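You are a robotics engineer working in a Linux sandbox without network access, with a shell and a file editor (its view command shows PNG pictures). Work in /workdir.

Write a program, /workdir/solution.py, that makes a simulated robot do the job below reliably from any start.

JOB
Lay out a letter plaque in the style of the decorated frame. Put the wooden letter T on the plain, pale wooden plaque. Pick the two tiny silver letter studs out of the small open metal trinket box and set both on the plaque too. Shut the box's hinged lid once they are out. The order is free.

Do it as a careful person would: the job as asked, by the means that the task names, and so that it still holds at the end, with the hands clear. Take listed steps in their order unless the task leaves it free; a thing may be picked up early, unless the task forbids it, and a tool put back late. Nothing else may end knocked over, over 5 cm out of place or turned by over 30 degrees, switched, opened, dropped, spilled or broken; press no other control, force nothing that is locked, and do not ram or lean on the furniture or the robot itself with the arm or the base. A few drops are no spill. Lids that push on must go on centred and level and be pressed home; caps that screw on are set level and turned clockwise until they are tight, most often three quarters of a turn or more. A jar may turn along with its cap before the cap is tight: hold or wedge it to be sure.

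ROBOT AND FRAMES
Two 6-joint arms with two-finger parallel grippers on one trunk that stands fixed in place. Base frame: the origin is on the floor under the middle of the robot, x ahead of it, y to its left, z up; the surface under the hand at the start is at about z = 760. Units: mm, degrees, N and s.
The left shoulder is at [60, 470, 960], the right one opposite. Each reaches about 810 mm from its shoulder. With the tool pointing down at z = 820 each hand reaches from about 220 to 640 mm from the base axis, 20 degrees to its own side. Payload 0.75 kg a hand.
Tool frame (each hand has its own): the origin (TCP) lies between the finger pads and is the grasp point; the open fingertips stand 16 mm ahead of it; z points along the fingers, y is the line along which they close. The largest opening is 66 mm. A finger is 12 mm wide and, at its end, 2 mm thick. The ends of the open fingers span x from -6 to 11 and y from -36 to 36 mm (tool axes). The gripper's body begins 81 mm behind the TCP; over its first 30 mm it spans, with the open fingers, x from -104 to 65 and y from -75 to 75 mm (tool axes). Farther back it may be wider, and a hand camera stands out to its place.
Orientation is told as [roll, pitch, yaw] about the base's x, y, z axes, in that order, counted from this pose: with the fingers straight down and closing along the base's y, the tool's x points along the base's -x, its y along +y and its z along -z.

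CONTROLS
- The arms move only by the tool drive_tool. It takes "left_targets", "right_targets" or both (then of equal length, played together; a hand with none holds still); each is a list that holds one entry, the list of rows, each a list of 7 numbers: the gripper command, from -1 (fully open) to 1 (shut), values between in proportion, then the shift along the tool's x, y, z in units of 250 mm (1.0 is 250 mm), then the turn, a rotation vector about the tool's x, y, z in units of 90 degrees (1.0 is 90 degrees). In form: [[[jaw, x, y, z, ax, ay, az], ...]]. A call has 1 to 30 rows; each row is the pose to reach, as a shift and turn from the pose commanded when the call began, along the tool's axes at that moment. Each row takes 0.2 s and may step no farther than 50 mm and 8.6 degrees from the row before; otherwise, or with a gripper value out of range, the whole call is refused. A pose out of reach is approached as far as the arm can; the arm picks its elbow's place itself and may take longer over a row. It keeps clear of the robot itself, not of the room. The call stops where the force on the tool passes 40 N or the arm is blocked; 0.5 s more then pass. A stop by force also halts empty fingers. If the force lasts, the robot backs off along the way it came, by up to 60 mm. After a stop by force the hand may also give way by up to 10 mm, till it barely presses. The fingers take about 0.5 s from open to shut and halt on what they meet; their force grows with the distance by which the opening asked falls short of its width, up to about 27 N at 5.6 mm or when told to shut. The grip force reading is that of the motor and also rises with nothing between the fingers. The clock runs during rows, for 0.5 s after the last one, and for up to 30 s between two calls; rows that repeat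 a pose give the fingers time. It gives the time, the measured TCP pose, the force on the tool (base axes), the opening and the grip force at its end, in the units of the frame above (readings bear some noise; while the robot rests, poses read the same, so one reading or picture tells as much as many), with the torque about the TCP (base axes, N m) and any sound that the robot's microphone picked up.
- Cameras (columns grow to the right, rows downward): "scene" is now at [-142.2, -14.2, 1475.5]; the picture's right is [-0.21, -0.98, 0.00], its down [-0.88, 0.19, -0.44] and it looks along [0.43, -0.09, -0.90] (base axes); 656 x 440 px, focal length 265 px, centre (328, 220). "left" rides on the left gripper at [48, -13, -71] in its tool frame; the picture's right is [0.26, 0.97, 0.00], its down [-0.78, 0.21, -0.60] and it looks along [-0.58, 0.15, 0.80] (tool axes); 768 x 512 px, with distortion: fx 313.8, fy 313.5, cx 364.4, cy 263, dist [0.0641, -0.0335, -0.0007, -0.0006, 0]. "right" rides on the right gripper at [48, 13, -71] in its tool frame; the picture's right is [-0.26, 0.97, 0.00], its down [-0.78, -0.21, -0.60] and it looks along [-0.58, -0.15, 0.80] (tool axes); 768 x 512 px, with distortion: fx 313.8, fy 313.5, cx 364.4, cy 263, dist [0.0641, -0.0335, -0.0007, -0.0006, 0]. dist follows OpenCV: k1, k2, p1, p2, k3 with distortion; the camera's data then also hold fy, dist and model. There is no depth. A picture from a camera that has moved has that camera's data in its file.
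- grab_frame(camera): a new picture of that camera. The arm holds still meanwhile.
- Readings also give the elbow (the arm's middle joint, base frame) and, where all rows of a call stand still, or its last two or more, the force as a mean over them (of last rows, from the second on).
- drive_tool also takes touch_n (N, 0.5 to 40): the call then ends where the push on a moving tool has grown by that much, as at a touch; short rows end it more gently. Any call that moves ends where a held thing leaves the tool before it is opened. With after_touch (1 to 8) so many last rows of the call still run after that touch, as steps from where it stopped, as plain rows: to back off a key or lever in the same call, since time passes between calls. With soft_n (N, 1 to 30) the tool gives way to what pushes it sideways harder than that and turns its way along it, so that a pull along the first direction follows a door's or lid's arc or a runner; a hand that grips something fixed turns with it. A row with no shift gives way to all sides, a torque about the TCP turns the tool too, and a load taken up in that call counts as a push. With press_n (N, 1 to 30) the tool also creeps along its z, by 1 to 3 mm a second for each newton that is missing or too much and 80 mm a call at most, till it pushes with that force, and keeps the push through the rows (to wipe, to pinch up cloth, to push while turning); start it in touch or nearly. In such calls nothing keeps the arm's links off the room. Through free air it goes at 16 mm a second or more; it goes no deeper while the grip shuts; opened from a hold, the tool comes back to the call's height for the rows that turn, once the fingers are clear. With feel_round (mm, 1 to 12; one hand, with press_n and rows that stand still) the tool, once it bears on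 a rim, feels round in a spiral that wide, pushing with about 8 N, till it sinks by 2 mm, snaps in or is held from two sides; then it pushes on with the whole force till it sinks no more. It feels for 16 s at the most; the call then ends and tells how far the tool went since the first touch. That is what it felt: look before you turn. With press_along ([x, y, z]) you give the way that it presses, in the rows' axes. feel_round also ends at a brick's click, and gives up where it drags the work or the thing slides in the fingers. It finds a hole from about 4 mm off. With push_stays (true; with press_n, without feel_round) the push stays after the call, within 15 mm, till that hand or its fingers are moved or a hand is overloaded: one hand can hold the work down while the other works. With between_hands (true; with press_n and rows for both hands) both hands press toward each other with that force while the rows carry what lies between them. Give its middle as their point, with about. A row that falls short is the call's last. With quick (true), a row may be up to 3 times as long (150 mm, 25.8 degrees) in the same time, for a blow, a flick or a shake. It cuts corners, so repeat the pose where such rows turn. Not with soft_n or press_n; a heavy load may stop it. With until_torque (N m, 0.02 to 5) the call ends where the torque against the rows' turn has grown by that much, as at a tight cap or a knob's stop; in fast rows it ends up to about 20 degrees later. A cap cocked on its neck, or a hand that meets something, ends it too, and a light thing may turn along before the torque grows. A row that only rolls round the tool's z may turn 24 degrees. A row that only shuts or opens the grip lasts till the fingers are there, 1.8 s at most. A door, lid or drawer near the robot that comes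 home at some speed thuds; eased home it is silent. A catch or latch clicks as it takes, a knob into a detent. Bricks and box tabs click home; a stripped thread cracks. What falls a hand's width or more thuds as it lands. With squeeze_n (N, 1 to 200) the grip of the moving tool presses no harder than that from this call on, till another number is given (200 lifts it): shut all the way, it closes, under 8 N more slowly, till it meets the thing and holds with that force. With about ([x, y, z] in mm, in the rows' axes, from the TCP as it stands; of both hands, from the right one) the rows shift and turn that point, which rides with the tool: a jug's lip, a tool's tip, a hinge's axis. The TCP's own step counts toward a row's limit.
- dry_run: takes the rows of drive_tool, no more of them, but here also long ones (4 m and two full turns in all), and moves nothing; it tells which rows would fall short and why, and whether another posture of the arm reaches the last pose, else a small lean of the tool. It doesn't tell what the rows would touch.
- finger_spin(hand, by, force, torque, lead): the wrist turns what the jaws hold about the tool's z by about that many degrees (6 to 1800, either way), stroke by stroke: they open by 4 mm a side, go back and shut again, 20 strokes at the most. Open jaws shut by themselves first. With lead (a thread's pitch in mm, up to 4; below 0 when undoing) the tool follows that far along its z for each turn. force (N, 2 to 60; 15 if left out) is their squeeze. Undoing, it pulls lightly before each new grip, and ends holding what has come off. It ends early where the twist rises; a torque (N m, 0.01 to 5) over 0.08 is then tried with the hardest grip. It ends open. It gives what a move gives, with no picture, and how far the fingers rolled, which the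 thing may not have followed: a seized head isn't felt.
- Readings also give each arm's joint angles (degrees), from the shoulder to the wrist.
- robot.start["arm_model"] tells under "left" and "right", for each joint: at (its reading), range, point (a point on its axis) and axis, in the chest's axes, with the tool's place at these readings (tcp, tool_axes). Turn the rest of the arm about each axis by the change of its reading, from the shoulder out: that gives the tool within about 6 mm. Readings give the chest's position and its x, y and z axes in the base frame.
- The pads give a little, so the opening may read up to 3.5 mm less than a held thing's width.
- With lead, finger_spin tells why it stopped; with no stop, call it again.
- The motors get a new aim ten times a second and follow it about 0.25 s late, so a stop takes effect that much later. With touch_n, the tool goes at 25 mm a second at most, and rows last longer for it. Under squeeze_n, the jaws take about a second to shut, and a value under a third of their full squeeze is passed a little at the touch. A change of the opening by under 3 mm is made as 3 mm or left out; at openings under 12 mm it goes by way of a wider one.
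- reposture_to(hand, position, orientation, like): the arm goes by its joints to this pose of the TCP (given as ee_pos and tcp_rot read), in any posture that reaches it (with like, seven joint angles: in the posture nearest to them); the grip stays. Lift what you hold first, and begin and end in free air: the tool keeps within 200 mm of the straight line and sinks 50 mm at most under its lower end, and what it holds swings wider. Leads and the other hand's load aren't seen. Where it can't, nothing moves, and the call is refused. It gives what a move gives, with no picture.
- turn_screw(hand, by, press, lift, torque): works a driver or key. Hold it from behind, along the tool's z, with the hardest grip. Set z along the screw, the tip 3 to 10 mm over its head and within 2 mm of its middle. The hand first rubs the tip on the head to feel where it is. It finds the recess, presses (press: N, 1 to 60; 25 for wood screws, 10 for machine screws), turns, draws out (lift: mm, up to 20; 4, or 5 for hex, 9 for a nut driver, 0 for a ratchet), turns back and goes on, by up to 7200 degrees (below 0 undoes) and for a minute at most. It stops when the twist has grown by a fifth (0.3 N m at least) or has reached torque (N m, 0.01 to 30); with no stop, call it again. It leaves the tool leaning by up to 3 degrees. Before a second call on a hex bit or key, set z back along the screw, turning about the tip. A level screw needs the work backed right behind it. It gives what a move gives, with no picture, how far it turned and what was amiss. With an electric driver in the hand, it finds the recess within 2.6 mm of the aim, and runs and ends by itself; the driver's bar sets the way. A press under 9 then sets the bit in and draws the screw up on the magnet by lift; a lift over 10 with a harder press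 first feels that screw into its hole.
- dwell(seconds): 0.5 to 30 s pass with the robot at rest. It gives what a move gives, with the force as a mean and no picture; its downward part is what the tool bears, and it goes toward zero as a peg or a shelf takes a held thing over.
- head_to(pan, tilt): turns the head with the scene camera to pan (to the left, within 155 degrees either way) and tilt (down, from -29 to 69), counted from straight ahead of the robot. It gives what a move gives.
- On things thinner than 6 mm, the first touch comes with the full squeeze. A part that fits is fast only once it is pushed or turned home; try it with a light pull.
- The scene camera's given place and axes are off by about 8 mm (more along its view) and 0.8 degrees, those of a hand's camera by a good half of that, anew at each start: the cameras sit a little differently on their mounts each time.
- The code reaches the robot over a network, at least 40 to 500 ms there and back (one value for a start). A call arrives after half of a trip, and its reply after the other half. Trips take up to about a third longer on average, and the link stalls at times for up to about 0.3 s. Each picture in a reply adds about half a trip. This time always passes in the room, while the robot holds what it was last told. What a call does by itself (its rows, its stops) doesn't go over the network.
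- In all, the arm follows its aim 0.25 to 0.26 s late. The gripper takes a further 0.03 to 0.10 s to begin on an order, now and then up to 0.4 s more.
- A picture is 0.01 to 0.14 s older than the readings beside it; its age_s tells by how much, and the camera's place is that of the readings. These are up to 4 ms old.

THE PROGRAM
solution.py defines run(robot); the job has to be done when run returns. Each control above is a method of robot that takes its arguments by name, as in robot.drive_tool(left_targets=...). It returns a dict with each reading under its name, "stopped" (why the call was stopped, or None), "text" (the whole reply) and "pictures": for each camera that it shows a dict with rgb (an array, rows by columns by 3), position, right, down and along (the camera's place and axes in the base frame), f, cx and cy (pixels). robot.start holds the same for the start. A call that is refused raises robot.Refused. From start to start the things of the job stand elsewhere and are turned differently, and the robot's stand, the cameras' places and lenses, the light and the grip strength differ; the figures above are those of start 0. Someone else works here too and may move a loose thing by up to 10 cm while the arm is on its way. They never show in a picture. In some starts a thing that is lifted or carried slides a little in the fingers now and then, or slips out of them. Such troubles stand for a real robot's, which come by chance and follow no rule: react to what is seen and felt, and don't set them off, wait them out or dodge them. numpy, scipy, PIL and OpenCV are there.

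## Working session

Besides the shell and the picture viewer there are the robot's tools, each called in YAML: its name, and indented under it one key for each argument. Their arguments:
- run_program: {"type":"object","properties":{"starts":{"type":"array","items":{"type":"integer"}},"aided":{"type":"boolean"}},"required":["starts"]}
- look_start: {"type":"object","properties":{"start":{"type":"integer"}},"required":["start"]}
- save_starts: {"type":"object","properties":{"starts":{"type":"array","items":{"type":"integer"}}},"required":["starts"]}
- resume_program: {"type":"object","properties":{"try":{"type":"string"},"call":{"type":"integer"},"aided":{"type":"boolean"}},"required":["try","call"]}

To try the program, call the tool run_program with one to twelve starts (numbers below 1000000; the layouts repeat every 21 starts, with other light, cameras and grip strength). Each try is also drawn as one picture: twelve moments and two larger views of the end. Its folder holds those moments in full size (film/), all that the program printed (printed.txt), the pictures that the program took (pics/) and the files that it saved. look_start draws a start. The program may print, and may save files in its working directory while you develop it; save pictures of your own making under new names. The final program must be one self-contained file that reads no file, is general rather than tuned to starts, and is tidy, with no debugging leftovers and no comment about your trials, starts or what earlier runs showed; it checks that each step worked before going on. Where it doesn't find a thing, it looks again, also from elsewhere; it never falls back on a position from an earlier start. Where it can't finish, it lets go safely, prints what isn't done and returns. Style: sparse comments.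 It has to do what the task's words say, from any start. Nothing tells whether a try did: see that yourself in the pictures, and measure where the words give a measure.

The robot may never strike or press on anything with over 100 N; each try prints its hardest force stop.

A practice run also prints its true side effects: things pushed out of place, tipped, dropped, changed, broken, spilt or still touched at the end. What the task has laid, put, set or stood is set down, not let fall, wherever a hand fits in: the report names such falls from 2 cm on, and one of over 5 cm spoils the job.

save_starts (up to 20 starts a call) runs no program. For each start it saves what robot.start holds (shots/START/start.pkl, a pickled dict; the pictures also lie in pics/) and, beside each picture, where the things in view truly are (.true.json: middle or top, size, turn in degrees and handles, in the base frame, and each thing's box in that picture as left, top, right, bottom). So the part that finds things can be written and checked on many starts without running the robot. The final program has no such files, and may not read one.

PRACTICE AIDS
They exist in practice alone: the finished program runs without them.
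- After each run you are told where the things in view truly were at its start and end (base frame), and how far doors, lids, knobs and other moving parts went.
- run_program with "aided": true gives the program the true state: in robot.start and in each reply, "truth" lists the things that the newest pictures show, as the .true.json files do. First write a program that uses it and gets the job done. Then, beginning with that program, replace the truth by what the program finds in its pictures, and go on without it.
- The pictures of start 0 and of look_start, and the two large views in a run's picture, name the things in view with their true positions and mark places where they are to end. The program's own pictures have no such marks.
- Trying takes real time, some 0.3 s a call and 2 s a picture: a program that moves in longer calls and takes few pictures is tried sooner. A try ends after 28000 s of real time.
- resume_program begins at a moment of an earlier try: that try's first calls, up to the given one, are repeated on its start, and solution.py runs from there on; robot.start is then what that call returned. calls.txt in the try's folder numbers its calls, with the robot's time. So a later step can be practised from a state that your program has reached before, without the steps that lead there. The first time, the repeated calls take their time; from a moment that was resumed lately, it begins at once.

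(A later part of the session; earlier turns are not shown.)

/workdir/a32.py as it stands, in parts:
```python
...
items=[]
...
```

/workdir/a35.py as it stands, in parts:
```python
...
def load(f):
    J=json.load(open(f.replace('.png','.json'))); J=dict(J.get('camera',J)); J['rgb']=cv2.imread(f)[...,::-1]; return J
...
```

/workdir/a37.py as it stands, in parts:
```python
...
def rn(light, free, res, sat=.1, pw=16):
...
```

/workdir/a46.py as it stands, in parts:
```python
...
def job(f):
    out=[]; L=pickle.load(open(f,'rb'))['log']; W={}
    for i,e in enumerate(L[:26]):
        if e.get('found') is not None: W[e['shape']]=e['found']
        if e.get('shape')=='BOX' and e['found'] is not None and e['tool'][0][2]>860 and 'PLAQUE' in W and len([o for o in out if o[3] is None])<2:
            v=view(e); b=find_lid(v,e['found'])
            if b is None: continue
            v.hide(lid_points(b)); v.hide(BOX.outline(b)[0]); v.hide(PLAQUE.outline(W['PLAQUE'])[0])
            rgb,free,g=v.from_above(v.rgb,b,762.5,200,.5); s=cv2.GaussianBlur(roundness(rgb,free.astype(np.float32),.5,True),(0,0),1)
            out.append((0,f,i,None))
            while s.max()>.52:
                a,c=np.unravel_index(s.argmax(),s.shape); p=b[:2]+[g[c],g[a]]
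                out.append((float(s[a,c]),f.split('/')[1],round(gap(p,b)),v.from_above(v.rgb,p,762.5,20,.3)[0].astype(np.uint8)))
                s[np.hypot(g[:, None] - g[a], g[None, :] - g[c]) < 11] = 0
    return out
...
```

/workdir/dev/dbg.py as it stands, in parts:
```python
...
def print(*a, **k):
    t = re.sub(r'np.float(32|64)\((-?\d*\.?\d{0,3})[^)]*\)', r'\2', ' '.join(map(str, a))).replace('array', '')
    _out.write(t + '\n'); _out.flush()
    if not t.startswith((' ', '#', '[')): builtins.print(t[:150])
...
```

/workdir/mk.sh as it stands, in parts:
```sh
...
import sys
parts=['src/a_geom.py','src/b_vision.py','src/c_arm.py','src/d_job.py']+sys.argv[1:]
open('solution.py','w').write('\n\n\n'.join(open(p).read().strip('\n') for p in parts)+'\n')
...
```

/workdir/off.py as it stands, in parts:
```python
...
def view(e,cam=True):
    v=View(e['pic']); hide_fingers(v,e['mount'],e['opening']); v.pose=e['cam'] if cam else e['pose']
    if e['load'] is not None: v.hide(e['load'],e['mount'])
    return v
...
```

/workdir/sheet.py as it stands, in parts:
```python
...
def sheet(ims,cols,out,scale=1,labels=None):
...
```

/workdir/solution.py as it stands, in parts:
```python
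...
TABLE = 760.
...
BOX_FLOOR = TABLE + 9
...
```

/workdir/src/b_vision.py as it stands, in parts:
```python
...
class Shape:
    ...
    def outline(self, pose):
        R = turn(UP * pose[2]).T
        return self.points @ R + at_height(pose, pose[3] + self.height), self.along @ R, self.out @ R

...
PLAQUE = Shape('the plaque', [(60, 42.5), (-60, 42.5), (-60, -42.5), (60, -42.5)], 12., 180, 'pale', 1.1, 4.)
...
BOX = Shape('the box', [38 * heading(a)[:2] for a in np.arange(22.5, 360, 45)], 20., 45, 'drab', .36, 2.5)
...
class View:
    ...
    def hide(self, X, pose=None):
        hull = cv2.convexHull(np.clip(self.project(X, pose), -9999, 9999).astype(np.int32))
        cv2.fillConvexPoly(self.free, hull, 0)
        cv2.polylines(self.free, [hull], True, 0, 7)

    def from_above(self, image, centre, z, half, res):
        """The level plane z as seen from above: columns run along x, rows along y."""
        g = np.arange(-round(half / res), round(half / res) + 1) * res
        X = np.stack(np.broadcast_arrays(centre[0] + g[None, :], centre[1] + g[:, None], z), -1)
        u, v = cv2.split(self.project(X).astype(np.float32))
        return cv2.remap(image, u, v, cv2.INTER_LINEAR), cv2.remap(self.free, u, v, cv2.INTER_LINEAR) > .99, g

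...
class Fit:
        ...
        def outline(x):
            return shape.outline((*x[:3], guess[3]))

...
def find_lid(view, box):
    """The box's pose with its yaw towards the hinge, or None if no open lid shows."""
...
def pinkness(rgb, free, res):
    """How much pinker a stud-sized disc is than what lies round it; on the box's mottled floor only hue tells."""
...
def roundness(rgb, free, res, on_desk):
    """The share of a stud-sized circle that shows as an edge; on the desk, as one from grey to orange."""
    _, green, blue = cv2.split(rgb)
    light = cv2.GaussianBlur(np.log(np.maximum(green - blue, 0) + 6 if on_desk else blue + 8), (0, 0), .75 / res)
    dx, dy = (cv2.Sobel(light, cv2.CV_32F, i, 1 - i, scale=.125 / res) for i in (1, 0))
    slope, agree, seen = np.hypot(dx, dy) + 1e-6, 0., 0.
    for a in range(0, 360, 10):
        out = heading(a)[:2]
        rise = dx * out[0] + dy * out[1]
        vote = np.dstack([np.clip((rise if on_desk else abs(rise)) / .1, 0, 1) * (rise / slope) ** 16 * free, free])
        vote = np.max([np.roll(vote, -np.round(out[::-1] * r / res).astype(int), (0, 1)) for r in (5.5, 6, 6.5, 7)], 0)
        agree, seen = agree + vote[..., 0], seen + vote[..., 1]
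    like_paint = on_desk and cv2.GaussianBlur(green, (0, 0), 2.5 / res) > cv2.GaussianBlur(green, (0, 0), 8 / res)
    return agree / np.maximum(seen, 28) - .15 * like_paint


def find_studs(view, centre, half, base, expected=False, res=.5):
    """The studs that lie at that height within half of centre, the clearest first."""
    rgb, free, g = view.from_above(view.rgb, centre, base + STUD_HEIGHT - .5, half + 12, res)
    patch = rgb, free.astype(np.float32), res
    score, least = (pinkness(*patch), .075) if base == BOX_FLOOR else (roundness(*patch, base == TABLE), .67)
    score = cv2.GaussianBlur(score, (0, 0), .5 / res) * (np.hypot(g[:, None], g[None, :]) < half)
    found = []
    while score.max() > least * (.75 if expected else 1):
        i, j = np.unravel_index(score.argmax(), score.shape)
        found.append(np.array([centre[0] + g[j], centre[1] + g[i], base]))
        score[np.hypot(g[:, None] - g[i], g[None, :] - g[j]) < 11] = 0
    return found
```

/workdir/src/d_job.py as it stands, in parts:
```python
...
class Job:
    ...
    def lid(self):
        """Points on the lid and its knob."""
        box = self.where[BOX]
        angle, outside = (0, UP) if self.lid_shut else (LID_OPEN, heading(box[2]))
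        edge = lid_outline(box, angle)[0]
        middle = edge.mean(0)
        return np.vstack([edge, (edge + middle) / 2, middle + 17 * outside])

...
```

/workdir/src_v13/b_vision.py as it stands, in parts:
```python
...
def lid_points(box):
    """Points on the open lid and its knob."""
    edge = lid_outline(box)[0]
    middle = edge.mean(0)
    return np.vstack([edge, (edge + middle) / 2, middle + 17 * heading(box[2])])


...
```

View /workdir/v/s.png

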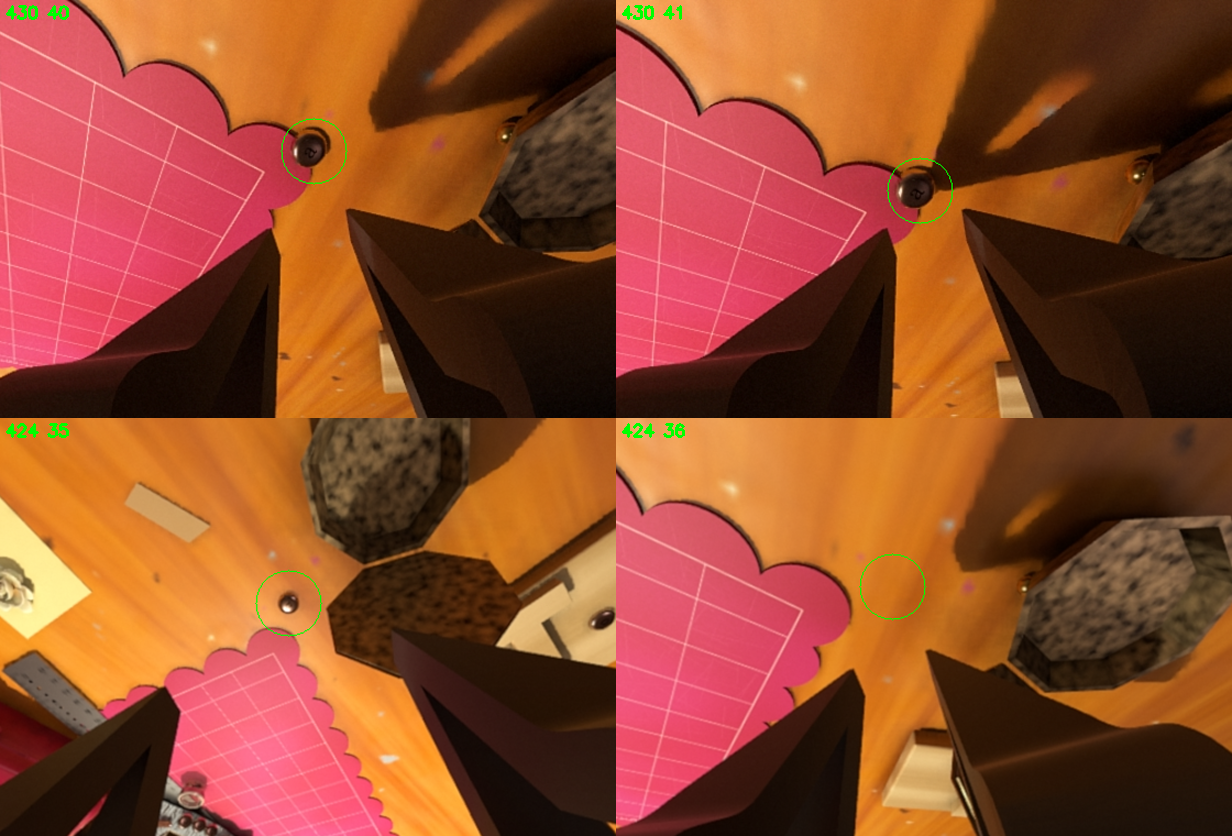

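```bash
cd /workdir && cat > a50.py <<'P'
from a37 import *
exec(open('src/c_arm.py').read()); exec(open('src/d_job.py').read())
def C(rgb):
    r,g,b=cv2.split(rgb)
    return dict(yel=np.log(np.maximum(g-b,0)+6),orange=np.log(np.maximum(r-b,0)+6),absyel=np.log(abs(g-b)+6),chroma=np.log(rgb.max(2)-rgb.min(2)+6),
                vivid=np.log(np.maximum(r-2*np.minimum(g,b),0)+6),v15=np.log(np.maximum(r-1.5*np.minimum(g,b),0)+8))
def sc(rgb,free):
    g=rgb[...,1]; paint=cv2.GaussianBlur(g,(0,0),5)>cv2.GaussianBlur(g,(0,0),16)
    return {n:rn(c,free,.5)-.15*paint for n,c in C(rgb).items()}
def pos(f):
    out=[]
    for i,e in enumerate(pickle.load(open(f,'rb'))['log'][:70]):
        for c,h,b,r in e.get('studs',[]):
            if b!=760: continue
            for p in (r if len(r) or not (f[5:17]=='028_start430' and i==41) else [c]):
                rgb,free,g=view(e).from_above(view(e).rgb,p,762.5,22,.5)
                out.append((f[5:17],i,{n:float(s[36:-36,36:-36].max()) for n,s in sc(rgb,free.astype(np.float32)).items()}))
    return out
def neg(f):
    L=pickle.load(open(f,'rb'))['log']; W={}
    for i,e in enumerate(L[:26]):
        if e.get('found') is not None: W[e['shape']]=e['found']
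        if e.get('shape')=='BOX' and e['found'] is not None and e['tool'][0][2]>860 and 'PLAQUE' in W:
            v=view(e); b=find_lid(v,e['found'])
            if b is None: continue
            j=Job.__new__(Job); j.where={BOX:b}; j.lid_shut=False
            v.hide(j.lid()); v.hide(BOX.outline(b)[0]); v.hide(PLAQUE.outline(W['PLAQUE'])[0])
            rgb,free,g=v.from_above(v.rgb,b,762.5,200,.5); near=np.hypot(g[:,None],g[None,:])<185
            return [{n:(float((s*near).max()),float(s.max())) for n,s in sc(rgb,free.astype(np.float32)).items()}]
    return []
if __name__=='__main__':
    F=[f for f in sorted(glob.glob('runs/*/log.pkl')) if f[5:8]>='013' and f[5:8]!='022']
    with Pool(2) as p: P=sum(p.map(pos,F),[]); N=sum(p.map(neg,F[::3]),[])
    S=[{n:float(s[16:-16,16:-16].max()) for n,s in sc(*p).items()} for k,p in pickle.load(open('v/a37.pkl','rb')) if k<300]
    print(len(P),len(N))
    for n in S[0]:
        print(n.ljust(7),'shadow',np.sort([s[n] for s in S])[:3],'mat',np.array([p[2][n] for p in P if p[0]=='028_start430' and p[1]>=39]),'other',np.sort([p[2][n] for p in P if not(p[0]=='028_start430' and p[1]>=39)])[:4],'false near',np.sort([x[n][0] for x in N])[-2:],'far',np.sort([x[n][1] for x in N])[-2:])
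P
timeout 570 python a50.py
```

```text
113 12
yel     shadow [0.74 0.74 0.76] mat [0.69 0.64 0.44 0.73 0.59 0.51] other [0.66 0.66 0.72 0.76] false near [0.5  0.51] far [0.59 0.6 ]
orange  shadow [0.65 0.65 0.72] mat [0.85 0.87 0.78 0.86 0.87 0.77] other [0.66 0.72 0.73 0.74] false near [0.5  0.52] far [0.64 0.68]
absyel  shadow [0.74 0.74 0.76] mat [0.69 0.75 0.65 0.73 0.7  0.58] other [0.66 0.66 0.72 0.76] false near [0.51 0.53] far [0.59 0.6 ]
chroma  shadow [0.65 0.65 0.72] mat [0.85 0.88 0.79 0.87 0.88 0.78] other [0.66 0.72 0.73 0.74] false near [0.5  0.52] far [0.62 0.64]
vivid   shadow [0.68 0.71 0.77] mat [0.75 0.9  0.87 0.81 0.92 0.88] other [0.53 0.54 0.59 0.63] false near [0.55 0.55] far [0.55 0.55]
v15     shadow [0.68 0.71 0.73] mat [0.83 0.9  0.85 0.84 0.92 0.85] other [0.64 0.67 0.73 0.74] false near [0.53 0.54] far [0.54 0.55]
```

```bash
cd /workdir && python - <<'P'
p='src/b_vision.py'; s=open(p).read()
def rep(a,b):
    global s
    assert s.count(a)==1,(s.count(a),a); s=s.replace(a,b)
rep('''on the desk, as one from grey to orange."""
    _, green, blue = cv2.split(rgb)
    light = cv2.GaussianBlur(np.log(np.maximum(green - blue, 0) + 6 if on_desk else blue + 8), (0, 0), .75 / res)
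''','''on the desk, as one from dull to vivid."""
    red, green, blue = cv2.split(rgb)
    channel = np.maximum(red - 1.5 * np.minimum(green, blue), 0) if on_desk else blue
    light = cv2.GaussianBlur(np.log(channel + 8), (0, 0), .75 / res)
''')
rep('''    score, least = (pinkness(*patch), .075) if base == BOX_FLOOR else (roundness(*patch, base == TABLE), .67)
''','''    score = pinkness(*patch) if base == BOX_FLOOR else roundness(*patch, base == TABLE)
    least = {BOX_FLOOR: .075, TABLE: .61}.get(base, .67)
''')
open(p,'w').write(s)
s=open('a46.py').read()
s=s.replace("from a37 import *","from a37 import *\nexec(open('src/c_arm.py').read()); exec(open('src/d_job.py').read())").replace("v.hide(lid_points(b));","j=Job.__new__(Job); j.where={BOX:b}; j.lid_shut=False; v.hide(j.lid());")
s=s.replace("    sheet(","    print([(round(r[0],2),r[2]) for r in R[:10]])\n    #sheet(")
open('a46.py','w').write(s)
P
timeout 560 python a46.py; awk 'length>120' src/*.py; ./mk.sh && python -m pyflakes solution.py 2>&1 | head; cp solution.py solution_v14.py; rm -rf src_v14; cp -r src src_v14; md5sum solution.py
```

```text
60
[(0.63, 231), (0.57, 222), (0.57, 213), (0.57, 230), (0.56, 217), (0.56, 61), (0.56, 232), (0.55, 214), (0.55, 221), (0.55, 61)]
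python3.13: No module named pyflakes
08e58e506c695f57476c9ec8bc0d1f0f  solution.py
```

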